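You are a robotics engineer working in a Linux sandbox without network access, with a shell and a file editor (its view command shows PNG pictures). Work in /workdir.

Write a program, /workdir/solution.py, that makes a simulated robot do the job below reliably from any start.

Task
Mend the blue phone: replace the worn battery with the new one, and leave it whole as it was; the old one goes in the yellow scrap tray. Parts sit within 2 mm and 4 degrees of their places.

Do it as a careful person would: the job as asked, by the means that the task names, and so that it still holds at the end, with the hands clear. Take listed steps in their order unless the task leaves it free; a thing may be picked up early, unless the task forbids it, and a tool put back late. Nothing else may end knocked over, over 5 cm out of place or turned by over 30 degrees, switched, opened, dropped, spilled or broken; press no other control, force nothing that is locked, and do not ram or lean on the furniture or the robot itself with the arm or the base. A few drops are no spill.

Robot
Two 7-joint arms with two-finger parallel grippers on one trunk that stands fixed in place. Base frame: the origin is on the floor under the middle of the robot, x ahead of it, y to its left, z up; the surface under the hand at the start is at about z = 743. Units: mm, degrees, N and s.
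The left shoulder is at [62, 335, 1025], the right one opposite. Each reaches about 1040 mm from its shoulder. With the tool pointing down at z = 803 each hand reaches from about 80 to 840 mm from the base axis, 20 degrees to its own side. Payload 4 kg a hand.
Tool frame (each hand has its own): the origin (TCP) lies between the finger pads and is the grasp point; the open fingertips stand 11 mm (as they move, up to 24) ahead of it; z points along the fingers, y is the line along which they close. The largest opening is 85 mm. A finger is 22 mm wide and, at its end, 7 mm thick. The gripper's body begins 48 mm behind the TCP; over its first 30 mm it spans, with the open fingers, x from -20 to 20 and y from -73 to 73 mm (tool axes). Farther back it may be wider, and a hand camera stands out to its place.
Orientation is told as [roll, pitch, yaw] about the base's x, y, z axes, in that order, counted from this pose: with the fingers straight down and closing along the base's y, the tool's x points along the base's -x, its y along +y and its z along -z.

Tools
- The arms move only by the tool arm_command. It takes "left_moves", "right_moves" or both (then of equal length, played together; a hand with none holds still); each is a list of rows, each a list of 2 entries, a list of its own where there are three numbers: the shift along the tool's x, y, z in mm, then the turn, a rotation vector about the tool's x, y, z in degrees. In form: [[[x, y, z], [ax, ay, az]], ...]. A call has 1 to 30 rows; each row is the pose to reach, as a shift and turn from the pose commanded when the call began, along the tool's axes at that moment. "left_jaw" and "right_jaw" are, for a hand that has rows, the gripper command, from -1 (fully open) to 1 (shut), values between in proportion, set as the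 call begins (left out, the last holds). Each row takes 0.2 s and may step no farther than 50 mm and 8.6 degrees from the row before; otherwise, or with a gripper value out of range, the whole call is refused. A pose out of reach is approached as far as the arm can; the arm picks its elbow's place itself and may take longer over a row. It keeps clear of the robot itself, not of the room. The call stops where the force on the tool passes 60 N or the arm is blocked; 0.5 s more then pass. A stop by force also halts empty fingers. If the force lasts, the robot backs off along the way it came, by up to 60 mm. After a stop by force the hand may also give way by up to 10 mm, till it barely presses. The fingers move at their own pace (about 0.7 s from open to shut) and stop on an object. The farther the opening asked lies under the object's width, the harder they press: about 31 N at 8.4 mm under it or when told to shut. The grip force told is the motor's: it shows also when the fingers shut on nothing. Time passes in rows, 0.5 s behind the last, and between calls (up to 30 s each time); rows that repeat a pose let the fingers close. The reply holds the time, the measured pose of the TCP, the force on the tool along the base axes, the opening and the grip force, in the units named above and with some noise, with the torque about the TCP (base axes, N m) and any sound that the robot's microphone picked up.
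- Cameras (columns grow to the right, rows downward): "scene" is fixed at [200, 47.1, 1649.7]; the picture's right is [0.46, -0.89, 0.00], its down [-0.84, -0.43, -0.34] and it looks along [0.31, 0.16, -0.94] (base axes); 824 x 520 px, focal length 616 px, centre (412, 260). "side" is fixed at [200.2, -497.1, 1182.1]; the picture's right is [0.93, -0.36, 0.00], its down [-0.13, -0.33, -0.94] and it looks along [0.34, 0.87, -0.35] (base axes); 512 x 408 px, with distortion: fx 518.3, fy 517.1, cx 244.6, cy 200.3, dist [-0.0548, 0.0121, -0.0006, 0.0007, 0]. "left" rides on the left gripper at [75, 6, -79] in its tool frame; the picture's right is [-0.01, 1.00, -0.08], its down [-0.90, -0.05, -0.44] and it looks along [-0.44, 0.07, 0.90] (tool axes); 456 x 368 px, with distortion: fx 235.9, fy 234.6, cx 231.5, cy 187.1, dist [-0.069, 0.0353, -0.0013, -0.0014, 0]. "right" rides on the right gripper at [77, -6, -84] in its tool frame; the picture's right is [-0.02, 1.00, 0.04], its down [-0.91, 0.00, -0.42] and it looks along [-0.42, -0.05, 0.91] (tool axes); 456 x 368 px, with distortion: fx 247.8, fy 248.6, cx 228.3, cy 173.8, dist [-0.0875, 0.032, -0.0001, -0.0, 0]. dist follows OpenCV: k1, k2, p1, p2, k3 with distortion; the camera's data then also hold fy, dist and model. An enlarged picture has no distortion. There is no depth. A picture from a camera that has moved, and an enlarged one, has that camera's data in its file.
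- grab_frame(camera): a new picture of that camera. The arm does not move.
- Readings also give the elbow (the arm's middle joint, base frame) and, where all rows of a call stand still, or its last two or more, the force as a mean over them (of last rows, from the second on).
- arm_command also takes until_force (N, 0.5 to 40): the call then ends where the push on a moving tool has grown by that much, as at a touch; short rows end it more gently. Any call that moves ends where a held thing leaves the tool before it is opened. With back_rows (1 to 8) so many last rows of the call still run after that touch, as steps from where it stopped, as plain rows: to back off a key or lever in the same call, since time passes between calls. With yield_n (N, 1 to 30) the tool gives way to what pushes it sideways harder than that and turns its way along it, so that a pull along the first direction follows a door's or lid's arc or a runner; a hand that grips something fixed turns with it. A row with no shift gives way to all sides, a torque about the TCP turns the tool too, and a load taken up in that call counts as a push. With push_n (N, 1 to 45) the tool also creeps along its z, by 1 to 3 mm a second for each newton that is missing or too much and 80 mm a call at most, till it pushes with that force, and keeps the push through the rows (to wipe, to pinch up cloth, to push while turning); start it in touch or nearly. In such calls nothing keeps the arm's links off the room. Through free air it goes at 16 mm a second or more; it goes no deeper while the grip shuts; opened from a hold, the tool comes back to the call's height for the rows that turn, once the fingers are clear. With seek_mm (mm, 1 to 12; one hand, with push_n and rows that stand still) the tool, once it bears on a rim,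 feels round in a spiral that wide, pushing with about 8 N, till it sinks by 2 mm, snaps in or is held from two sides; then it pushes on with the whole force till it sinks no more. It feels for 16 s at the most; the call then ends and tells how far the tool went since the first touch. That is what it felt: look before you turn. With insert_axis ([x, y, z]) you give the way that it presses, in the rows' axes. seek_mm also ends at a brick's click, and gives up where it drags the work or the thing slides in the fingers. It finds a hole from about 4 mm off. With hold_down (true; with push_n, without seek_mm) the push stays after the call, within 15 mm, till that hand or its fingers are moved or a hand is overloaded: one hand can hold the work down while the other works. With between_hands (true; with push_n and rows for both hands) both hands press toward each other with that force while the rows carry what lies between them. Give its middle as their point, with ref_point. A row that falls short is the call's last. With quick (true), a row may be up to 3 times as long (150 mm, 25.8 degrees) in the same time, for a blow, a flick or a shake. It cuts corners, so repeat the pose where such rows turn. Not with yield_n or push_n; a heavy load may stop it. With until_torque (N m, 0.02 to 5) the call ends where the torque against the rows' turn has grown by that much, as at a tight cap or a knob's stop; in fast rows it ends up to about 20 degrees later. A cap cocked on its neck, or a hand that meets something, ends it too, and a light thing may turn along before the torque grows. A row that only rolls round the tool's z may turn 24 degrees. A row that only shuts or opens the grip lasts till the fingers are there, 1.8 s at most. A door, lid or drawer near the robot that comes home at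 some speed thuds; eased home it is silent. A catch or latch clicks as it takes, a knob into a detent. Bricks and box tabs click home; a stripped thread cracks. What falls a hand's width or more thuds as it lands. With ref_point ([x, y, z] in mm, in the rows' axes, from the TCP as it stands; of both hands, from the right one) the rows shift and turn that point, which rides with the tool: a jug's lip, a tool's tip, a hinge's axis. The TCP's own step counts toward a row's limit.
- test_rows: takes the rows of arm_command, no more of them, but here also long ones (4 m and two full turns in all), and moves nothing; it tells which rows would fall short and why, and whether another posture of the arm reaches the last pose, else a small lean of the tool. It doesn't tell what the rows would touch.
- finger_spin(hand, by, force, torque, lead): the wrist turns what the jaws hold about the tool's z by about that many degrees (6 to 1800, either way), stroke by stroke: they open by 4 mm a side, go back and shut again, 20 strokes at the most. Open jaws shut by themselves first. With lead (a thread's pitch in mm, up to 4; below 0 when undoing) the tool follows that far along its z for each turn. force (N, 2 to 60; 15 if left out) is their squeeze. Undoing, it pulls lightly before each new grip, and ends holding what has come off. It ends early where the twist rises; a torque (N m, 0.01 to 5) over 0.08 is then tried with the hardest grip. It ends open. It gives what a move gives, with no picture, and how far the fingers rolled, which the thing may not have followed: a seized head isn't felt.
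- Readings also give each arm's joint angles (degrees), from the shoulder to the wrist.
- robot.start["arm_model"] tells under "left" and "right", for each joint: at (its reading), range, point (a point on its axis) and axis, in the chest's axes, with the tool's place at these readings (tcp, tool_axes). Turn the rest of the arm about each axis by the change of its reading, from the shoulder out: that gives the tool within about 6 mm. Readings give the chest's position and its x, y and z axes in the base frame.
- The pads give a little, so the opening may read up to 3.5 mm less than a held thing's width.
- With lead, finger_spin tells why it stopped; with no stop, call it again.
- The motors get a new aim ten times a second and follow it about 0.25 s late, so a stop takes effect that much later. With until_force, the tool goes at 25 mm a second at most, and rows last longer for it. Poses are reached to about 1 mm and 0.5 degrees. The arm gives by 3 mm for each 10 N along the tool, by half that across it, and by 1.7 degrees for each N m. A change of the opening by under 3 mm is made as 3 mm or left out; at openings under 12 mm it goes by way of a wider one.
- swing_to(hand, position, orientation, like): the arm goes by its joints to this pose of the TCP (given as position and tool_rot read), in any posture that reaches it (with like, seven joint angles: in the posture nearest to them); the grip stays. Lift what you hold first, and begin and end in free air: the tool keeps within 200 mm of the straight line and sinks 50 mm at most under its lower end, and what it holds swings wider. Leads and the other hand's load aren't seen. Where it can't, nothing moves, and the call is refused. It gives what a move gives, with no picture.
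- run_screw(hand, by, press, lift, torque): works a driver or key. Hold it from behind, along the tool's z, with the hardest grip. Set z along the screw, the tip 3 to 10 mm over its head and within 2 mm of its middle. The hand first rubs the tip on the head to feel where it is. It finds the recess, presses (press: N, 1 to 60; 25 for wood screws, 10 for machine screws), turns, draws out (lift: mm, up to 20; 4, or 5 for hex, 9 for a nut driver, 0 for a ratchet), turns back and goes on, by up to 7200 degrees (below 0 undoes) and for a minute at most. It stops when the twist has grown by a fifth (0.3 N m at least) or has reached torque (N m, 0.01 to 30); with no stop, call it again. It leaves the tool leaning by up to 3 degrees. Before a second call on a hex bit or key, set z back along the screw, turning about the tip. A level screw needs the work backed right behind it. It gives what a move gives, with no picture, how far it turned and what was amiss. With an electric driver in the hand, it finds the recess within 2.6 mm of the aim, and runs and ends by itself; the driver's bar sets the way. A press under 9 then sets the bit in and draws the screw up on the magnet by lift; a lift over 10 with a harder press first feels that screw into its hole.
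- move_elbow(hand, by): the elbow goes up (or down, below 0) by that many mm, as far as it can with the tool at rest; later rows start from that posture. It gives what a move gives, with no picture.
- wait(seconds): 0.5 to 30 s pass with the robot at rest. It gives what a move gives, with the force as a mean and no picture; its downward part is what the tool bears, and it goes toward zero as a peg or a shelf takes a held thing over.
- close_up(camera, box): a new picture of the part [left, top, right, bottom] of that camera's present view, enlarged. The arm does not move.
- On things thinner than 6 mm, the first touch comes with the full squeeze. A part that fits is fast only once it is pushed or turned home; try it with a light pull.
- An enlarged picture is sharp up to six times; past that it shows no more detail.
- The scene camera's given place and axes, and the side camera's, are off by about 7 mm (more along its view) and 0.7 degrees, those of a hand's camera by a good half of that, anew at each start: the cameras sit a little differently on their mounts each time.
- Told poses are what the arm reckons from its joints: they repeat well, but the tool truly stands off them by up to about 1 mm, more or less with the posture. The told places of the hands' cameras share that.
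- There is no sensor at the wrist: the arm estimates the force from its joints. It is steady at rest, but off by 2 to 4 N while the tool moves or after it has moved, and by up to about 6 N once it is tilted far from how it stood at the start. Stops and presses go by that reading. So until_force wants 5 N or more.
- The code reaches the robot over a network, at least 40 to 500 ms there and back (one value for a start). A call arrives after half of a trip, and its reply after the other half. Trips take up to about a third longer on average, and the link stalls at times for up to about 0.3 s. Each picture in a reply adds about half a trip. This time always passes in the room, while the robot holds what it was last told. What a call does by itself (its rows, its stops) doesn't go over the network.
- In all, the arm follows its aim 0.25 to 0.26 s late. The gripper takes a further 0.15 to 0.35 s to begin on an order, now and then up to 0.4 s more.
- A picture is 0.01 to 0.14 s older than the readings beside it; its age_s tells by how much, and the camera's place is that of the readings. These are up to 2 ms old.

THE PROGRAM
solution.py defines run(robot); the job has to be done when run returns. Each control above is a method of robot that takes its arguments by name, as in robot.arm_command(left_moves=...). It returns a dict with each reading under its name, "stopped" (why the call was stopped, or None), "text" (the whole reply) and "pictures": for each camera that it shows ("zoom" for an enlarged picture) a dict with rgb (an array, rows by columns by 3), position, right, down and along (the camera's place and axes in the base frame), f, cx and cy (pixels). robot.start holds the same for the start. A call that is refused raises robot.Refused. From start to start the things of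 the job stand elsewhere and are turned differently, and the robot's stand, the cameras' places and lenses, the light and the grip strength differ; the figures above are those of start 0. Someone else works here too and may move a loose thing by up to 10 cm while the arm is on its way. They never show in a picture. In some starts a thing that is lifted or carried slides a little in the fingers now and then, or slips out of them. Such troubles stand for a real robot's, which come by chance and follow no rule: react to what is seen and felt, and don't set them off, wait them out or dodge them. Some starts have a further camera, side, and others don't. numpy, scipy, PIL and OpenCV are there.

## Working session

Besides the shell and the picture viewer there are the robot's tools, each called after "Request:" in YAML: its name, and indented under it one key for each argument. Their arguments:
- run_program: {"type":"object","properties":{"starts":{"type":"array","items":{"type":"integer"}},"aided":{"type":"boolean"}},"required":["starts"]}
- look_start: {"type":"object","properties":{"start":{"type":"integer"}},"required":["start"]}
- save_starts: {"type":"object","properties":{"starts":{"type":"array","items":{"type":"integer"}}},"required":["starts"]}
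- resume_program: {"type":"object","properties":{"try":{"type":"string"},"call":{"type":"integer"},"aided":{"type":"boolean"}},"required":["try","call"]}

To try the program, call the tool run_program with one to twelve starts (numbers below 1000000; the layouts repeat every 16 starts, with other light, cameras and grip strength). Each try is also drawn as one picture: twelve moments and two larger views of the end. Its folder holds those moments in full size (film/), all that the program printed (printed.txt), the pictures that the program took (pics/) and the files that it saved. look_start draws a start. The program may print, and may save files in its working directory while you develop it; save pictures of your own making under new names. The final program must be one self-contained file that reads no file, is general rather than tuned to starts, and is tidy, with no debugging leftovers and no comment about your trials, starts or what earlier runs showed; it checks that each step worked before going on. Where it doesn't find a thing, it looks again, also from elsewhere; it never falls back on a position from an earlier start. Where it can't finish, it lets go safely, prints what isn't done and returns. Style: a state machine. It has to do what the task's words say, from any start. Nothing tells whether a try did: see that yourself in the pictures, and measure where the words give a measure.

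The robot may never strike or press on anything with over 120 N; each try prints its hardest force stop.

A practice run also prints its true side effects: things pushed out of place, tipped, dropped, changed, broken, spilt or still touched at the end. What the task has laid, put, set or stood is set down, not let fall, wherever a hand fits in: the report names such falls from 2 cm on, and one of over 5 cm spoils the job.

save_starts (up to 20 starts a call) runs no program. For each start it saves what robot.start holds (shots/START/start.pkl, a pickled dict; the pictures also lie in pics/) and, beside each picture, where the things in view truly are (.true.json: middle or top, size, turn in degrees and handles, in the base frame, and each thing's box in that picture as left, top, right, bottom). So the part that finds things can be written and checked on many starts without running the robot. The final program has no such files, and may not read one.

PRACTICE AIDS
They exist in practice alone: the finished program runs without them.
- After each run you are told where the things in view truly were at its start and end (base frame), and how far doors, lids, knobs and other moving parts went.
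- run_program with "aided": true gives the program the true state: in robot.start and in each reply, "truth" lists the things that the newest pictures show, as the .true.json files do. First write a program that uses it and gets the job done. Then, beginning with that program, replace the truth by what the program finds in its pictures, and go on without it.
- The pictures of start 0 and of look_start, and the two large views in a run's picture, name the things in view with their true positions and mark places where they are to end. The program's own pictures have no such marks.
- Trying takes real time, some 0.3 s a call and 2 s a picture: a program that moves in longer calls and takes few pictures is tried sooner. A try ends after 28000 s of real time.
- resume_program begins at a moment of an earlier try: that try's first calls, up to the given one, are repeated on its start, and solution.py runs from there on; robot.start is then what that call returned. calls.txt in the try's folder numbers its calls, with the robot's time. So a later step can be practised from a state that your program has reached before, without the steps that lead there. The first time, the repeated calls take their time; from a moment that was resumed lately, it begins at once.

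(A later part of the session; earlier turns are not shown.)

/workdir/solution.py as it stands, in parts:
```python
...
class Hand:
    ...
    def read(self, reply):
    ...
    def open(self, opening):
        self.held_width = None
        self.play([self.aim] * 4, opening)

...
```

```bash
cd /workdir && cat build.sh && ./build.sh final && wc -l solution.py && grep -nE 'say\(|LOG|pickle|#dev|open\(|truth|imwrite|np\.save' solution.py; python -c "import ast;ast.parse(open('solution.py').read())" && sed -n 1,330p solution.py
```

```text
#!/bin/bash
# ./build.sh [final]
cd /workdir
cat src/a_base.py src/dev_head.py src/b_hand.py src/c_view.py src/d_find.py src/e_bench.py src/f_job.py > solution.py
[ "$1" = final ] && sed -i '/#dev$/d' solution.py
python3 -c "exec(open('solution.py').read())" && wc -l solution.py
1402 solution.py
1402 solution.py
199:    def open(self, opening):
207:            self.open(width + 10)
926:        hand.open(part.width + 16)
945:        hand.open(cover.width + 8)
995:            hand.open(part.width + 8)
1192:            self.hand.open(self.hand.opening + 8)
1284:            self.hand.open(0)
1304:            hand.open(opening)
"""Replaces the worn battery of the blue phone, as a state machine."""
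import cv2
import numpy as np
from scipy import ndimage
from scipy.optimize import least_squares
from scipy.spatial.transform import Rotation


class Trouble(Exception):
    """A step did not work."""


class Lost(Trouble):
    """The part that was held has left the fingers."""


# ---------------------------------------------------------------- poses (4 x 4 matrices, mm and degrees)

def shift(x=0.0, y=0.0, z=0.0):
    pose = np.eye(4)
    pose[:3, 3] = x, y, z
    return pose


def turn(x=0.0, y=0.0, z=0.0):
    pose = np.eye(4)
    pose[:3, :3] = Rotation.from_rotvec([x, y, z], degrees=True).as_matrix()
    return pose


def flat(x, y, z, yaw):
    return shift(x, y, z) @ turn(z=yaw)


def inverse(pose):
    return np.linalg.inv(pose)


def apply(pose, points):
    return np.asarray(points, float) @ pose[:3, :3].T + pose[:3, 3]


def rotation_vector(pose):
    return Rotation.from_matrix(pose[:3, :3]).as_rotvec(degrees=True)


def yaw_of(pose):
    return float(np.degrees(np.arctan2(pose[1, 0], pose[0, 0])))


def tilt_of(pose):
    return float(np.degrees(np.arccos(np.clip(pose[2, 2], -1, 1))))


def level(pose, height=None):
    return flat(*pose[:2, 3], pose[2, 3] if height is None else height, yaw_of(pose))


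def wrap(angle):
    return (angle + 180) % 360 - 180


def raised(pose, by):
    return shift(z=by) @ pose


def swung(pose, pivot, rotation):
    """The pose after a rotation that is told in the frame of the pivot."""
    return pivot @ rotation @ inverse(pivot) @ pose


# ---------------------------------------------------------------- one arm

FINGERS_DOWN = np.diag([-1.0, 1.0, -1.0])
WRIST_LENGTH = 310.0
ARM_REACH = 708.0


def tip_length(opening):
    """How far the fingertips stand ahead of the TCP; they swing forward on their links as they close."""
    return np.sqrt(57.5 ** 2 - (opening / 2 - 5.5) ** 2) - 33.0


def tool_at(spot, opening, lean=0.0):
    """Tool pose with the fingertips down to the spot, closing along its y, the camera towards its +x.

    With lean the wrist tips back towards the spot's -x, which leaves the pads parallel to its sides.
    """
    corner = 9.0 * abs(np.sin(np.radians(lean)))
    return spot @ shift(z=corner) @ turn(y=-lean) @ turn(x=180) @ shift(z=-tip_length(opening))


class Hand:
    """Moves one arm, and keeps its commanded pose, its readings and what was heard."""

    def __init__(self, robot, side):
        self.robot, self.side = robot, side
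        self.outward = 1 if side == "left" else -1
        self.shoulder = np.array(robot.start["chest position"]) + [62.0, 335.0 * self.outward, 0.0]
        self.sounds = []
        self.held_width = None
        self.trim = np.zeros(5)
        self.read(robot.start)
        self.aim = self.pose

    def read(self, reply):
        self.reply = reply
        self.pose = shift(*reply[self.side + "_position"])
        angles = reply[self.side + "_tool_rot"]
        self.pose[:3, :3] = Rotation.from_euler("xyz", angles, degrees=True).as_matrix() @ FINGERS_DOWN
        self.force = np.array(reply[self.side + "_ft_force"], float)
        self.opening = float(reply[self.side + "_width"])
        self.squeeze = float(reply[self.side + "_finger_force"])
        for line in reply.get("text", "").splitlines():
            if line.startswith("heard"):
                self.sounds += [word.strip() for word in line.split(":", 1)[1].split(",")]

    def check_hold(self):
        if self.held_width and (abs(self.opening - self.held_width) > 4.5 or self.squeeze < 4):
            self.held_width = None
            raise Lost("the part is not between the fingers")

    def reaches(self, pose, margin=0.0):
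        wrist = apply(pose, [0, 0, -WRIST_LENGTH])
        return 250 < np.linalg.norm(wrist - self.shoulder) < ARM_REACH - margin

    def rows(self, poses):
        steps = [inverse(self.aim) @ pose for pose in poses]
        return {self.side + "_moves": [[step[:3, 3].tolist(), rotation_vector(step).tolist()] for step in steps]}

    def send(self, poses, opening=None, **options):
        order = self.rows(poses)
        if opening is not None:
            order[self.side + "_jaw"] = float(np.clip(1 - opening / 42.5, -1, 1))
        self.read(self.robot.arm_command(**order, **options))
        fell_short = "out of reach" in self.reply["text"]
        self.aim = self.pose if self.reply["stopped"] or fell_short else poses[-1]
        if fell_short:
            raise Trouble("the arm does not reach that far")
        return self.reply["stopped"]

    def play(self, poses, opening=None):
        """Runs through the poses. A stop because something left the tool counts only if the grip is empty."""
        for _ in range(4):
            stop = self.send(poses, opening)
            if stop and "left the tool" not in stop:
                raise Trouble("the arm was " + stop)
            if stop:
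                self.send([self.aim] * 2)
            self.check_hold()
            if not stop:
                return
            poses = self.line(poses[-1], 10.0)[:29] + [poses[-1]]
        raise Trouble("the arm keeps being stopped")

    def line(self, goal, step, spin=None):
        """Poses on the straight way to the goal; spin is the turn about the vertical, if not the shortest."""
        spin = 0.0 if spin is None else spin
        rest = rotation_vector(inverse(turn(z=spin) @ self.aim) @ goal)
        way = goal[:3, 3] - self.aim[:3, 3]
        count = int(np.ceil(max(np.linalg.norm(way) / step, (np.linalg.norm(rest) + abs(spin)) / 8, 1e-6)))
        poses = []
        for share in np.arange(1, count + 1) / count:
            pose = turn(z=spin * share) @ self.aim @ turn(*(rest * share))
            pose[:3, 3] = self.aim[:3, 3] + way * share
            poses.append(pose)
        return poses

    def move(self, goal, step=30.0, opening=None, spin=None):
        poses = self.line(goal, step, spin) + [goal]
        for first in range(0, len(poses), 20):
            self.play(poses[first:first + 20], opening)

    def falls_short(self, poses):
        return "would fall short" in self.robot.test_rows(**self.rows(poses[::-4][::-1]))["text"]

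    def travel(self, goal, opening=None):
        """Goes through free air, turning whichever way round the wrist allows."""
        drift = inverse(self.aim) @ self.pose
        if not self.held_width and (np.linalg.norm(drift[:3, 3]) > 3.5 or np.linalg.norm(rotation_vector(drift)) > 2):
            self.aim = self.pose
        across = self.aim[:2, 1], goal[:2, 1]
        spin = wrap(np.degrees(np.arctan2(*across[1][::-1]) - np.arctan2(*across[0][::-1])))
        for way_round in (spin, spin - np.copysign(360, spin)):
            if not self.falls_short(self.line(goal, 30.0, way_round)):
                return self.move(goal, opening=opening, spin=way_round)
        if not self.falls_short([raised(self.aim, 100)]):
            self.move(raised(self.aim, 100))
        self.swing(raised(goal, 100))
        self.move(goal, opening=opening)

    def swing(self, goal, **options):
        angles = Rotation.from_matrix(goal[:3, :3] @ FINGERS_DOWN).as_euler("xyz", degrees=True)
        self.read(self.robot.swing_to(hand=self.side, position=goal[:3, 3].tolist(),
                                      orientation=angles.tolist(), **options))
        self.aim = self.pose
        self.check_hold()

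    def open(self, opening):
        self.held_width = None
        self.play([self.aim] * 4, opening)

    def grip(self, width, squeeze):
        """Closes the fingers to that much under the width, and checks that just such a thing is between them."""
        self.play([self.aim] * 5, max(0.0, width - squeeze))
        if self.opening > width + 2.0:
            self.open(width + 10)
            raise Trouble("something else is between the fingers")
        self.held_width = width
        self.check_hold()

    def lag(self):
        """How far the tool is held up above its commanded pose."""
        return self.pose[2, 3] - self.aim[2, 3]

    def steer(self, goal, learn=0.7):
        """A short move, corrected sideways and in angle by what the last ones missed."""
        corrected = turn(*self.trim[2:]) @ goal
        corrected[:3, 3] = goal[:3, 3] + (*self.trim[:2], 0)
        self.move(corrected, step=3)
        miss = np.r_[goal[:2, 3] - self.pose[:2, 3], rotation_vector(goal @ inverse(self.pose))]
        self.trim = np.clip(self.trim + learn * miss, -3, 3)

    def descend(self, goal, start=5.0, beyond=0.0):
        """Goes down from start above the goal to beyond it; stops and returns True where the tool bears lightly."""
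        self.move(raised(goal, start + 3), step=10)
        self.trim = np.zeros(5)
        self.steer(raised(goal, start))
        height, lags = start, [self.lag()]
        while height + np.median(lags) > 0.2 - beyond:
            height = max(height - (1.5 if height < 6 else 2.5), -beyond - np.median(lags))
            self.steer(raised(goal, height))
            if self.lag() > np.median(lags) + 2.2:
                return True
            lags.append(self.lag())
        return False

    def ease(self, gap=-1.0):
        """Takes most of the push out of a touch, or with a gap all of it."""
        self.move(raised(self.aim, max(self.lag() + gap, 0.0)), step=4)

    def press(self, force, travel=2.5):
        """Pushes straight down until what the tool touches snaps home or sinks too far; True if it bears the force."""
        start, depth, heard = self.pose, self.lag(), len(self.sounds)
        while depth < 50 and self.force[2] < force and start[2, 3] - self.pose[2, 3] < travel:
            depth += 2.0
            self.steer(raised(start, -depth), learn=np.array([0.7, 0.7, 0, 0, 0.3]))
            if "snap" in self.sounds[heard:]:
                break
        bears = self.force[2] >= force
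        self.ease()
        return bears

    def slide(self, way, push):
        """Moves by that shift while it bears down with the push (N), and gives way to what it meets."""
        self.send([self.aim] * 3 + self.line(way @ self.aim, 3.0), push_n=push, yield_n=1.5 * push)
        self.aim = self.pose

    def heard_it_catch(self):
        """Whether the last sound of a snap fit was that of one closing."""
        return [sound for sound in self.sounds if sound in ("snap", "pop")][-1:] == ["snap"]


# ---------------------------------------------------------------- pictures

class Picture:
    """A picture with its camera; mount is the correction to the camera's told pose."""

    def __init__(self, data, mount=np.eye(4)):
        self.rgb = np.asarray(data["rgb"], np.float32)
        self.told = shift(*data["position"])
        self.told[:3, :3] = Rotation.from_matrix(np.c_[data["right"], data["down"], data["along"]]).as_matrix()
        self.camera = self.told @ mount
        self.focal = np.array([data["f"], data.get("fy", data["f"])])
        self.centre = np.array([data["cx"], data["cy"]])
        self.distortion = data.get("dist") if data.get("dist") is not None else np.zeros(5)
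        self.size = np.array(self.rgb.shape[1::-1])

    def pixels(self, points):
        local = apply(inverse(self.camera), points)
        x, y = np.moveaxis(local[..., :2] / np.maximum(local[..., 2:], 1.0), -1, 0)
        k1, k2, p1, p2, k3 = self.distortion
        r2 = np.minimum(x * x + y * y, 2.5)
        radial = 1 + r2 * (k1 + r2 * (k2 + r2 * k3))
        bent = np.stack([x * radial + 2 * p1 * x * y + p2 * (r2 + 2 * x * x),
                         y * radial + 2 * p2 * x * y + p1 * (r2 + 2 * y * y)], -1)
        return bent * self.focal + self.centre

    def shows(self, points):
        pixels = self.pixels(points)
        return np.all((pixels > 2) & (pixels < self.size - 2), -1)

    def colours(self, points, blur=0.0):
        """The colours seen at a two-dimensional array of points."""
        rgb = cv2.GaussianBlur(self.rgb, (0, 0), blur) if blur > 0.4 else self.rgb
        pixels = np.clip(self.pixels(points) - 0.5, -10, 10000).astype(np.float32)
        return cv2.remap(rgb, pixels, None, cv2.INTER_LINEAR, borderMode=cv2.BORDER_REPLICATE)

    def grain(self, point):
        """The size of a pixel, in mm, at that point."""
        return max(apply(inverse(self.camera), point)[2], 10.0) / self.focal[0]

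    def nearer(self, pose, zoom):
        """The pose moved along the line of sight until it looks that much larger."""
        return shift(*(self.camera[:3, 3] - pose[:3, 3]) * (1 - 1 / zoom)) @ pose

    def at_height(self, pose, height):
        """The pose moved along the line of sight to that height, and laid level."""
        return level(self.nearer(pose, (self.camera[2, 3] - pose[2, 3]) / (self.camera[2, 3] - height)))

    def plan(self, pose, half, cell):
        """The plane of the pose as seen from straight above: rows go along its x, columns along its y."""
        points = apply(pose, grid(half, cell))
        return self.colours(points, 0.4 * cell / self.grain(pose[:3, 3])), self.shows(points)


def grid(half, cell):
    x, y = [np.arange(-round(h / cell), round(h / cell) + 1) * cell for h in half]
    return np.stack(np.broadcast_arrays(x[:, None], y[None, :], 0.0), -1)


class Eye:
    """The camera that rides on a hand."""

    def __init__(self, hand):
        self.hand, self.robot = hand, hand.robot
        self.mount = np.eye(4)
        self.view = self.wide()
        self.on_tool = inverse(hand.pose) @ self.view.told
```

```bash
cd /workdir && sed -n 330,860p solution.py
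```

```text
    def rest(self):
        self.hand.read(self.robot.wait(seconds=0.5))
        self.hand.check_hold()

    def wide(self):
        self.rest()
        return Picture(self.robot.grab_frame(camera=self.hand.side)["pictures"][self.hand.side], self.mount)

    def close(self, pose, half):
        """An enlarged picture of a rectangle round the pose."""
        self.view.camera = self.hand.pose @ self.on_tool @ self.mount
        corners = self.view.pixels(apply(pose, [[x * half[0], y * half[1], 0] for x in (-1, 1) for y in (-1, 1)]))
        low, high = np.maximum(corners.min(0), 0), np.minimum(corners.max(0), self.view.size)
        if min(high - low) < 30:
            return self.wide()
        self.rest()
        reply = self.robot.close_up(camera=self.hand.side, box=np.r_[low, high].tolist())
        return Picture(reply["pictures"]["zoom"], self.mount)


# ---------------------------------------------------------------- finding the parts by their edges

# What sets a mark off from its surroundings, as weights of red, green and blue. An outline may meet any colour.
CONTRASTS = {"outline": (0, 0, 0), "bright": (0.58, 0.58, 0.58), "dark": (-0.58, -0.58, -0.58),
             "red": (0.71, 0, -0.71), "not red": (-0.71, 0, 0.71), "green": (-0.41, 0.82, -0.41)}
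TILTS = [(0, 14), (0, -14), (0, 28), (0, -28), (0, 42), (0, -42), (20, 0), (-20, 0), (40, 0), (-40, 0)]


def rim(x, y, half_x, half_y, radius, spacing):
    """Points along a rectangle with rounded corners, and the directions out of it."""
    found = []
    for quarter in range(4):
        out = np.round(turn(z=90 * quarter)[:2, 0])
        along = np.array([-out[1], out[0]])
        depth, side = abs(out @ (half_x, half_y)), abs(along @ (half_x, half_y))
        straight = side - max(radius, 0.8)
        if straight > 0:
            found += [(*(out * depth + along * t), *out)
                      for t in np.linspace(-straight, straight, int(2 * straight / spacing) + 2)]
        corner = out * (depth - radius) + along * (side - radius)
        count = int(np.ceil(1.6 * radius / spacing))
        for angle in (np.arange(count) + 0.5) / max(count, 1) * np.pi / 2:
            normal = out * np.cos(angle) + along * np.sin(angle)
            found.append((*(corner + radius * normal), *normal))
    found = np.array(found)
    return found[:, :2] + (x, y), found[:, 2:]


class Shape:
    """The edges that a part shows from above. Its origin is the middle of its top, its x towards the lens end.

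    A mark is (contrast, x, y, z, half length, half width, corner radius, spacing of the samples);
    plain is a patch (x, y, half length, half width) without any edges;
    slab is the thickness of a part that shows only one colour, on its top as on its walls;
    a shape that looks the same after a half turn has a swing of 90 degrees;
    test judges a sighting by its colours, and enough is the share of the edges that has to show.
    """

    def __init__(self, marks, plain=None, slab=0.0, swing=180, test=lambda sighting: True, enough=0.72):
        self.first_mark, self.slab, self.swing, self.test, self.enough = marks[0], slab, swing, test, enough
        points, normals, self.kinds = [], [], []
        for kind, x, y, z, *extent in marks:
            places, outs = rim(x, y, *extent)
            points.append(np.c_[places, np.full(len(places), z)])
            normals.append(np.c_[outs, np.zeros(len(outs))])
            self.kinds += [kind] * len(places)
        self.points, self.normals = np.vstack(points), np.vstack(normals)
        self.contrasts = np.array([CONTRASTS[kind] for kind in self.kinds], np.float32)
        self.outline = ~self.contrasts.any(1)
        self.plain = grid(plain[2:], min(plain[2:]) / 2).reshape(-1, 3) + (*plain[:2], 0) if plain else []


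def candidates(picture, shape, scale, guess, radius, swing, cell):
    """Level poses round the guess at which the picture has edges like the shape's, with their scores."""
    extent = np.linalg.norm(shape.points[:, :2], axis=1).max() * scale
    inner, border = int(radius / cell) + 1, int(extent / cell) + 2
    plan, shown = picture.plan(guess, [(inner + border) * cell] * 2, cell)
    plan = cv2.GaussianBlur(plan, (0, 0), 0.7)
    slope_x, slope_y = [cv2.Sobel(plan, -1, dy, dx) / 8 * shown[..., None] for dx, dy in ((1, 0), (0, 1))]
    strength = (slope_x ** 2 + slope_y ** 2).sum(2)
    layers = {"plain": 1 - strength / (strength + 9)}

    def layer(kind, normal):
        key = kind, round(np.arctan2(normal[1], normal[0]) / np.pi * 8) % (8 if kind == "outline" else 16)
        if key not in layers:
            across = slope_x * float(np.cos(key[1] * np.pi / 8)) + slope_y * float(np.sin(key[1] * np.pi / 8))
            if kind == "outline":
                match = (across ** 2).sum(2) / (strength + 9)
            else:
                weights = np.float32(CONTRASTS[kind])
                whole = (slope_x @ weights) ** 2 + (slope_y @ weights) ** 2 + 0.03 * strength
                match = np.minimum(across @ weights, 0) ** 2 / (whole + 6)
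            layers[key] = cv2.blur(cv2.dilate(match ** 2, np.ones((3, 3))), (3, 3))
        return layers[key]

    def window(image, point):
        row, column = np.round(point[:2] / cell).astype(int) + border
        return image[row:row + 2 * inner + 1, column:column + 2 * inner + 1]

    steps = int(np.ceil(swing / np.degrees(2.5 * cell / extent)))
    best, best_yaw = np.zeros((2, 2 * inner + 1, 2 * inner + 1), np.float32)
    for yaw in np.linspace(-swing, swing, 2 * steps + 1):
        spin = turn(z=yaw)
        samples = zip(apply(spin, shape.points * scale)[::2], apply(spin, shape.normals)[::2], shape.kinds[::2])
        score = sum(window(layer(kind, normal), point) for point, normal, kind in samples) / len(shape.kinds[::2])
        if len(shape.plain):
            score *= sum(window(layers["plain"], p) for p in apply(spin, shape.plain * scale)) / len(shape.plain)
        best_yaw[score > best] = yaw
        best = np.maximum(best, score)
    peaks = np.argwhere((best == ndimage.maximum_filter(best, 9)) & (best > 0.1))
    return [(best[r, c], guess @ flat((r - inner) * cell, (c - inner) * cell, 0, best_yaw[r, c])) for r, c in peaks]


class Edges:
    """Looks for the shape's edges within reach (mm) of where the pose puts them.

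    Each one found is kept as a plane through the camera, in which that point of the shape has to lie.
    """

    def __init__(self, picture, shape, scale, pose, reach):
        normals = shape.normals @ pose[:3, :3].T
        wall_in_view = ((picture.camera[:3, 3] - apply(pose, shape.points * scale)) * normals).sum(1) > 0
        model = shape.points - np.outer(wall_in_view, (0, 0, shape.slab))
        points = apply(pose, model * scale)
        use = picture.shows(points) & ~(wall_in_view & shape.outline)
        self.grain = max(picture.grain(pose[:3, 3]), 0.4)
        self.expected = max(use.sum(), len(use) / 2)
        pitch = self.grain / 3
        count = int(reach / pitch) + 2
        offsets = np.arange(-count - 9, count + 10) * pitch
        lines = points[:, None] + offsets[:, None] * normals[:, None]
        tangents = np.cross(pose[:3, 2], normals)
        profile = sum(picture.colours(lines + side * tangents[:, None]) for side in (-0.5, 0, 0.5)) / 3

        def rise(width):
            step = -ndimage.gaussian_filter1d(profile, width, 1, order=1)[:, 9:-9] * width * 2.5
            return np.where(shape.outline[:, None], np.linalg.norm(step, axis=2),
                            (step * shape.contrasts[:, None]).sum(2))

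        fine, broad = rise(2.0), rise(5.0)
        peak = (fine == ndimage.maximum_filter1d(fine, 3, 1)) & (fine > 7) & (broad > 7)
        peak[:, [0, -1]] = False
        innermost = np.argmax(peak & (fine > 0.3 * fine.max(1, keepdims=True)), 1)
        index = np.clip(np.where(shape.outline, innermost, np.argmax(broad * peak, 1)), 1, 2 * count - 1)
        rows = np.arange(len(index))
        before, at, after = [fine[rows, index + k] for k in (-1, 0, 1)]
        exact = index - count + (after - before) / np.maximum(4 * at - 2 * before - 2 * after, 1e-6)
        use &= peak[rows, index]
        seen = apply(inverse(picture.camera), points + (exact * pitch)[:, None] * normals)[use]
        planes = np.cross(seen, tangents[use] @ picture.camera[:3, :3])
        self.planes = planes / np.linalg.norm(planes, axis=1, keepdims=True)
        self.points = model[use]

    def misses(self, camera, pose, scale):
        """How far each point is from its edge, in pixels."""
        return (apply(inverse(camera) @ pose, self.points * scale) * self.planes).sum(1) / self.grain


def tame(misses, size):
    """Residuals whose squares grow only slowly beyond that size, so that stray edges count little."""
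    return np.sign(misses) * size * np.sqrt(np.log1p((misses / size) ** 2))


class Sighting:
    """The pose near the guess that fits the picture best; support is the share of the edges that agree with it.

    The height and the tilt of the guess are trusted to within give (mm, degrees).
    """

    def __init__(self, picture, shape, scale, guess, give=(5.0, 5.0), reach=3.0):
        def moved(change):
            return guess @ shift(*change[:3]) @ turn(*change[3:])

        def errors(change):
            misses = tame(self.edges.misses(picture.camera, moved(change), scale), max(0.5, span / 2))
            return np.r_[misses, change / [30, 30, give[0], give[1], give[1], 30]]

        change, self.picture, self.scale = np.zeros(6), picture, scale
        for span in (reach, reach, reach / 2, 1.0, 1.0):
            self.edges = Edges(picture, shape, scale, moved(change), max(span, 1.5 * picture.grain(guess[:3, 3])))
            change = least_squares(errors, change, method="lm", max_nfev=70).x
        self.pose = moved(change)
        misses = self.edges.misses(picture.camera, self.pose, scale)
        self.support = (np.abs(misses) < 0.8).sum() / self.edges.expected if shape.test(self) else 0.0

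    def colours(self, points):
        return self.picture.colours(apply(self.pose, np.reshape(points, (1, -1, 3)) * self.scale), 1.0)[0]


def search(picture, shape, scale, guess, radius, swing, zooms=(1.0,), give=(5.0, 5.0), enough=0.6):
    """The best sighting within a radius (mm) and a swing (degrees) of the guess, or None.

    The zooms tell how much larger the thing may look than it would at the height of the guess.
    """
    cell = max(1.0, picture.grain(guess[:3, 3]), radius / 200)
    found = [(score, picture.nearer(pose, zoom)) for zoom in zooms
             for score, pose in candidates(picture, shape, scale * zoom, guess, radius, swing, cell)]
    found.sort(key=lambda entry: -entry[0])
    sightings = [Sighting(picture, shape, scale, pose, give, 2.5 * cell)
                 for score, pose in found[:4] if score > 0.8 * found[0][0]]
    return max((s for s in sightings if s.support >= enough), key=lambda s: s.support, default=None)


def search_lying(picture, shape, scale, guess, radius, swing, zooms):
    """Like search, for a thing at rest: it mostly lies level, but it may also lean on something."""
    best = search(picture, shape, scale, guess, radius, swing, zooms, (30, 15), 0.3)
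    if best and best.support < 0.88:
        for leaning in [level(best.pose) @ turn(*tilt) for tilt in TILTS]:
            best = search(picture, shape, scale, leaning, 16, 12, (0.86, 0.93, 1, 1.07), (30, 15),
                          best.support + 0.04) or best
    if best and tilt_of(best.pose) < 1.2:
        best = Sighting(picture, shape, scale, level(best.pose), (30, 0.01), 1.0)
    return best if best and best.support >= shape.enough else None


def calibrate(sightings, height, give):
    """The camera's mount, and the scale and pose of a level thing seen several times; its height is about known."""
    def unpack(v):
        return shift(*v[:3]) @ turn(*v[3:6]), v[6], flat(*v[7:])

    def errors(v):
        mount, scale, pose = unpack(v)
        misses = [tame(s.edges.misses(s.picture.told @ mount, pose, scale), size) for s in sightings]
        return np.concatenate(misses + [v[:6] / [5, 5, 5, 0.5, 0.5, 0.5], [(v[9] - height) / give]])

    last = sightings[-1].pose
    values = np.r_[np.zeros(6), 1.0, last[:3, 3], yaw_of(last)]
    for size in (30.0, 3.0, 0.5):
        values = least_squares(errors, values, x_scale="jac").x
    return unpack(values)


def is_blank(battery):
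    """Whether the battery shows no print; soft shadows may lie across it."""
    places = grid((24, 12), 4)
    return np.abs(np.diff(battery.colours(places).reshape(places.shape), axis=0)).max() < 35


def shows_caps(link):
    """Whether the link shows the metal caps of its plugs, which are much bluer than its amber strip."""
    strip, *ends = link.colours([[0, 0, 0], [40.5, 0, 0], [-40.5, 0, 0]])
    return max(end[2] for end in ends) > 0.62 * strip[0]


COVER_SHAPE = Shape([("red", 47.38, 14.14, 0.1, 8.45, 8.45, 5.1, 1.5), ("red", 47.38, -1.0, 0.1, 2.0, 2.0, 2.0, 1.0),
                     ("outline", 0, 0, 0, 62.5, 29.67, 8.3, 3.0)], plain=(-10, 0, 40, 20))
FRAME_SHAPE = Shape([("bright", 42.2, -10.92, 0, 8.54, 8.54, 0, 1.0), ("red", -9.2, 0, 0, 20.6, 20.53, 20.53, 2.0),
                     ("not red", -9.2, 0, 0, 8.4, 8.4, 8.4, 2.0)], plain=(22, 0, 6, 18))
LINK_SHAPE = Shape([("bright", 40.5, 0, 0, 3.8, 6.4, 0, 1.2), ("bright", -40.5, 0, 0, 3.8, 6.4, 0, 2.0),
                    ("red", 0, 0, -0.15, 36.15, 6.1, 0, 2.5)], swing=90, test=shows_caps)
WORN_SHAPE = Shape([("red", 23.0, 0, 0, 6.6, 18.7, 0, 1.5), ("bright", -22.9, 0, 0, 4.23, 15.03, 0, 1.5)])
NEW_SHAPE = Shape([("green", 23.0, 0, 0, 6.6, 18.7, 0, 1.5), ("bright", -22.9, 0, 0, 4.23, 15.03, 0, 1.5)])
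BAY_SHAPE = Shape([("red", 40.4, 0, 1.5, 3.1, 6.15, 0, 1.0), ("red", -40.4, 0, 1.5, 3.1, 6.15, 0, 1.5),
                   ("bright", 0, 0, 0, 27.25, 17.2, 0, 2.5)])
LINK_BACK = Shape([("red", 0, 0, -3.9, 36.15, 6.1, 0, 2.0)], swing=90,
                  test=lambda link: not shows_caps(link), enough=0.92)
BATTERY_BACK = Shape([("dark", 0, 0, 0, 31.2, 20, 1.5, 2.5)], plain=(0, 0, 24, 12), slab=4.5, swing=90, test=is_blank)
BACKS = {LINK_SHAPE: LINK_BACK, WORN_SHAPE: BATTERY_BACK, NEW_SHAPE: BATTERY_BACK}


# ---------------------------------------------------------------- the tray, and free room on the bench

def is_yellow(colours):
    red, green, blue = np.moveaxis(colours, -1, 0)
    return (red + green - 2 * blue > 0.4 * (red + green + blue) + 10) & (green > 0.5 * red) & (green < 1.15 * red)


def find_tray(picture, guess, radius):
    """The pose (y along the longer side) and half size of the largest yellow patch round the guess, or None."""
    cell = 2.0
    plan, shown = picture.plan(guess, (radius, radius), cell)
    yellow = ndimage.binary_opening(is_yellow(cv2.blur(plan, (2, 2))) & shown, np.ones((3, 3)))
    labels, count = ndimage.label(yellow)
    if not count:
        return None
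    patch = labels == 1 + np.argmax(np.bincount(labels[yellow])[1:])
    disc = cv2.getStructuringElement(cv2.MORPH_ELLIPSE, (9, 9))
    patch = ndimage.binary_opening(ndimage.binary_fill_holes(patch), disc)
    if patch.sum() * cell ** 2 < 2000:
        return None
    (x, y), size, yaw = cv2.minAreaRect(np.float32(grid((radius, radius), cell)[patch][:, :2]))
    if min(size) < 45 or max(size) > 180:
        return None
    return guess @ flat(x, y, 0, yaw + 90 * (size[0] > size[1])), np.sort(size) / 2


class Room:
    """The free room on the bench, from a picture taken before the work; middle is a pose on the bench."""

    CELL, HALF = 3.0, (420, 420)

    def __init__(self, picture, middle):
        self.picture, self.middle = picture, middle
        self.points = grid(self.HALF, self.CELL)
        self.distance = np.linalg.norm(self.points, axis=2)
        self.taken = {}     # pose and half size of what lies there since

    def surfaces(self, frame):
        """Where the bare bench is, where a blue board is and where nothing is in the way, on the frame's grid."""
        plan, shown = self.picture.plan(frame, self.HALF, self.CELL)
        plan = np.log(cv2.GaussianBlur(plan, (0, 0), 0.8) + 20)
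        near = shown & (self.distance < 200)
        plain = shown & (np.sqrt(sum(slope ** 2 for slope in np.gradient(plan, axis=(0, 1))).sum(2)) < 0.035)
        labels, _ = ndimage.label(ndimage.binary_opening(plain, iterations=2))
        bench = labels == 1 + np.argmax(np.bincount(labels[near], minlength=2)[1:])
        red, green, blue = np.moveaxis(plan - np.median(plan[near], axis=0), 2, 0)
        board = ndimage.binary_opening(shown & (green - red > 0.25) & (blue > green - 0.05), np.ones((15, 15)))
        clear = bench | ndimage.binary_dilation(board, iterations=4)
        for pose, half in self.taken.values():
            clear &= np.any(np.abs(apply(inverse(pose) @ frame, self.points)[..., :2]) > half, -1)
        return bench, board, clear

    def cells(self, half):
        return np.ceil(2 * np.divide(half, self.CELL)).astype(int)

    def free_places(self, half, grips):
        """Poses with room for a part, and for the fingers at the grips (mm) along it; the best ones come first."""
        def fits(mask, size):
            return ndimage.minimum_filter(mask, self.cells(size), mode="constant")

        found, footing = [], half + max(0, 25 - half[1])    # a narrow part would tip off an edge
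        for yaw in range(-90, 91, 10):
            bench, board, clear = self.surfaces(self.middle @ turn(z=yaw))
            room = (fits(bench, footing) | fits(board, footing)) & fits(clear, half + 6)
            for grip in grips:
                room &= np.roll(fits(clear, (18, half[1] + 24)), -round(grip / self.CELL), 0)
            tight = ~fits(clear, half + (8, 26))
            cost = self.distance - 150 * board + 150 * tight + 150 * (abs(yaw) > 40) + 0.2 * abs(yaw)
            found += [(cost[r, c], yaw, *self.points[r, c, :2]) for r, c in 2 * np.argwhere(room[::2, ::2])]
        return (self.middle @ turn(z=yaw) @ shift(x, y) for _, yaw, x, y in sorted(found))

    def ways_out(self, pose, half):
        """Shifts for a part at the pose; those that lead most freely over the bare bench come first."""
        def merit(way):
            cells = [tuple(np.round((start + way * share) / self.CELL).astype(int)) for share in np.linspace(0.2, 1, 5)]
            return 2 * np.mean([passable[cell] for cell in cells]) + roomy[cells[-1]] - np.linalg.norm(way) / 1000

        frame = flat(*self.middle[:3, 3], yaw_of(pose))
        bench, _, clear = self.surfaces(frame)
        passable, roomy = [ndimage.uniform_filter(1.0 * (bench & clear), self.cells(half + gap)) for gap in (0, 18)]
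        start = np.clip((inverse(frame) @ pose)[:2, 3], -350, 350) + self.HALF
        ways = [turn(z=angle)[:2, 0] * length for angle in range(0, 360, 15) for length in (25, 42)]
        return [shift(*frame[:2, :2] @ way) for way in sorted(ways, key=merit, reverse=True)]


# ---------------------------------------------------------------- the job

BENCH_HEIGHT = 743.0    # roughly; the true height is found by touch
PHONE_HEIGHT = 37.0     # of the closed phone's top over the bench
TRAY_RIM = 22.0
TRAY_FLOOR = 3.5
WIDE_OPEN = 85.0
FIRM, GENTLE = 20.0, 3.0    # how far under a part's width the fingers are told to close
LEANS = (0, 5, -5, 10, -10, 15, -15, 20, -20, 25, -25, 30, -30, 35, 40)
UPENDING_LEAN = -22.0       # of the hand that takes a part to stand it on end
UPENDED_HEIGHT = 46.0       # of the fingertips while that hand lies almost level
HAND_HULL = [[100, 0, -81], [0, 73, -60], [0, -73, -60], [60, 0, -300], [-60, 0, -300]]
HOLDER_BLOCKS = np.array([(86, 43, 8), (12, 64, 7), (76, 35, 27), (96, 8, 22)])    # half length, half width, height


class Part:
    """A part of the phone. Its seat (x, z) is told from the closed phone's top, its grip (x, depth) from its own."""

    def __init__(self, name, face, scale, size, seat, grip, below=None, snaps=True):
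        self.name, self.face, self.below, self.snaps = name, face, below, snaps
        self.length, self.width, self.thickness = np.multiply(size, scale)
        self.half = np.array([self.length, self.width]) / 2
        self.seat = shift(seat[0] * scale, 0, seat[1] * scale)
        self.grip = shift(grip[0] * scale, 0, -grip[1] * scale)
        self.shape = face       # what it shows from above
        self.pose = None        # where it was last seen
        self.in_tool = None     # how it lies in the fingers
        self.fast = False       # whether it sticks in its seat
        self.pulls = 0          # how often it has been pulled at
        self.missed = []        # the grips that did not hold it

    @property
    def is_upside_down(self):
        return self.shape is not self.face

    def span(self, grip):
        """The part's size between the fingers."""
        return self.length if abs(grip[0, 1]) > 0.7 else self.width

    def grips(self):
        """Where the fingertips can take the part, each with how much worse that is than the usual grip."""
        usual, about = self.grip, turn(z=180)
        if usual[0, 3] < -self.length / 3:
            return [(usual, 0), (about @ usual, 40)]
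        across = [(shift(x * self.length) @ usual, 150 * abs(x)) for x in (0, 0.28, -0.28)]
        if self.length < WIDE_OPEN - 12:
            across.append((usual @ turn(z=90), 35))
        return across + [(spot @ about, cost + 12) for spot, cost in across]


def offset(target, pose):
    """How far the pose is off the target: sideways and upwards (mm), in turn and in tilt (degrees)."""
    miss = inverse(target) @ pose
    return np.hypot(*miss[:2, 3]), miss[2, 3], abs(yaw_of(miss)), tilt_of(miss)


class Job:
    """Each state is a method that returns the next state; moves lists which part has still to go where."""

    def __init__(self, robot):
        self.robot = robot
        self.hands = [Hand(robot, side) for side in ("left", "right")]
        self.hand = None
        self.scale = 1.0
        self.moves = None
        self.troubles = 0

    def run(self):
        state, steps = self.survey, 0
        while state:
            try:
                state = state()
            except (Trouble, self.robot.Refused) as trouble:
                print(f"{state.__name__}: {trouble}")
                self.troubles += 1
                state = None if state == self.give_up else self.recover
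            steps += 1
            if state and (self.troubles >= 12 or steps >= 250):
                state = self.give_up

    @property
    def part(self):
        return self.moves[0][0]

    @property
    def place(self):
        return self.moves[0][1]

    # ------------------------------------------------------------ states: getting ready

    def survey(self):
        """Finds the phone, the new battery and the tray from afar, and chooses the arm."""
        for hand in self.hands:
            self.stand_aside(hand)
        for picture in self.far_views():
            guess = flat(600, 0, BENCH_HEIGHT + PHONE_HEIGHT, 0)
            cover = search(picture, COVER_SHAPE, 1, guess, 480, 180, (0.93, 1, 1.07), (100, 1))
            if cover:
                break
        else:
            raise Trouble("the phone is not to be seen")
        self.set_phone(picture.at_height(cover.pose, guess[2, 3]))
        self.overview = picture
        battery = search(picture, NEW_SHAPE, 1, level(self.phone, self.bench + 18), 350, 180, (0.95, 1.05), (100, 1))
        tray = find_tray(picture, level(self.phone, self.bench + TRAY_RIM), 380)
        self.battery_guess = picture.at_height(battery.pose, self.bench + 18) if battery else self.phone
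        self.tray, self.tray_half = tray or (level(self.phone, self.bench + TRAY_RIM), np.zeros(2))

        def strain(hand):
            farthest = max(np.linalg.norm(p[:2, 3] - hand.shoulder[:2]) for p in (self.battery_guess, self.tray))
            return not hand.reaches(tool_at(self.phone, 0)), farthest > ARM_REACH + 140

        self.hand = min(self.hands, key=strain)
        self.eye = Eye(self.hand)
        return self.measure

    def measure(self):
        """Looks at the cover from several sides and touches it, for its pose, its size and the camera's mount."""
        hand, seen_at = self.hand, self.phone
        self.overlook(self.phone)
        picture = self.eye.wide()
        sightings = [search(picture, COVER_SHAPE, 1, self.phone, 80, 15, (0.9, 0.95, 1, 1.05, 1.1), (50, 2))]
        for yaw, height in ((-60, 60), (60, 60), (0, 18)):
            if not sightings[-1]:
                break
            pose = calibrate(sightings, self.phone[2, 3], 10)[2]
            self.go(self.stance(pose @ flat(0, 0, height, yaw), WIDE_OPEN), WIDE_OPEN)
            sightings.append(search(self.eye.close(pose, (85, 50)), COVER_SHAPE, 1, pose, 25, 5,
                                    (0.85, 0.9, 0.95, 1, 1.05, 1.1, 1.15), (50, 2)))
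        if not sightings[-1]:
            raise Trouble("the hand's camera does not show the cover")
        pose = calibrate(sightings, self.phone[2, 3], 10)[2]
        if not self.touch(tool_at(pose, 0), 12, 15):
            raise Trouble("the cover is not where it was seen")
        self.eye.mount, self.scale, pose = calibrate(sightings, hand.pose[2, 3] - tip_length(0), 0.02)
        self.set_phone(pose)
        self.holder = pose
        self.plan_moves(pose @ inverse(seen_at))
        return self.locate

    def set_phone(self, pose):
        self.phone = pose
        self.bench = pose[2, 3] - PHONE_HEIGHT * self.scale
        self.ahead = flat(*pose[:2, 3], self.bench, (yaw_of(pose) + 45) % 90 - 45)

    def plan_moves(self, correction):
        scale = self.scale
        self.bay = Part("battery bay", BAY_SHAPE, scale, (90, 40, 3.5), (-10.2, -9.1), (0, 0))
        self.worn = Part("worn battery", WORN_SHAPE, scale, (62.4, 40, 4.9), (-10.2, -4.2), (0, 4.2), self.bay, False)
        self.new = Part("new battery", NEW_SHAPE, scale, (62.4, 40, 4.9), (-10.2, -4.2), (0, 4.2), self.bay, False)
        self.link = Part("flex link", LINK_SHAPE, scale, (90, 14, 4.4), (-10.2, -3.2), (-46, 3.7), self.worn)
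        self.frame = Part("inner frame", FRAME_SHAPE, scale, (120.6, 55, 7.3), (0, -1.8), (0, 5.8), self.link)
        self.cover = Part("back cover", COVER_SHAPE, scale, (125, 59.4, 9.1), (0, 0), (0, 6.2), self.frame)
        for part in (self.bay, self.worn, self.link, self.frame, self.cover):
            part.pose, part.fast = self.phone @ part.seat, True
        self.new.pose, self.tray = correction @ self.battery_guess, correction @ self.tray
        self.overview.camera = correction @ self.overview.camera
        self.room = Room(self.overview, level(self.phone, self.bench))
        self.moves = [(self.cover, "bench"), (self.frame, "bench"), (self.link, "bench"), (self.worn, "tray"),
                      (self.bay, "stays"),
                      (self.new, "seat"), (self.link, "seat"), (self.frame, "seat"), (self.cover, "seat")]

    # ------------------------------------------------------------ states: taking a part up

    def locate(self):
        """Finds the part; if it sticks in the phone, the phone has first to sit firmly in its holder."""
        part = self.part
        if self.place == "tray":
            self.see_tray()
        self.find(part)
        if not part.fast:
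            return self.next_move if self.place == "tray" and self.lies_in_tray(part) else self.pick
        aside, up, twist, tilt = offset(self.holder @ part.seat, part.pose)
        if 0.45 < up < 4 and aside < 2.5 and tilt < 2:
            self.press_home(part)
            self.find(part)
            aside, up, twist, tilt = offset(self.holder @ part.seat, part.pose)
        if self.place != "seat" and (aside > 2.5 or up > 1.5 or twist > 2 or tilt > 2):
            self.moves.insert(0, (self.with_chassis(part), "holder"))
            raise Trouble("the phone has shifted in its holder")
        if self.place == "stays":
            self.phone = level(part.pose @ inverse(part.seat), self.phone[2, 3])
            self.link.below = self.new
            return self.next_move
        return self.loosen
```

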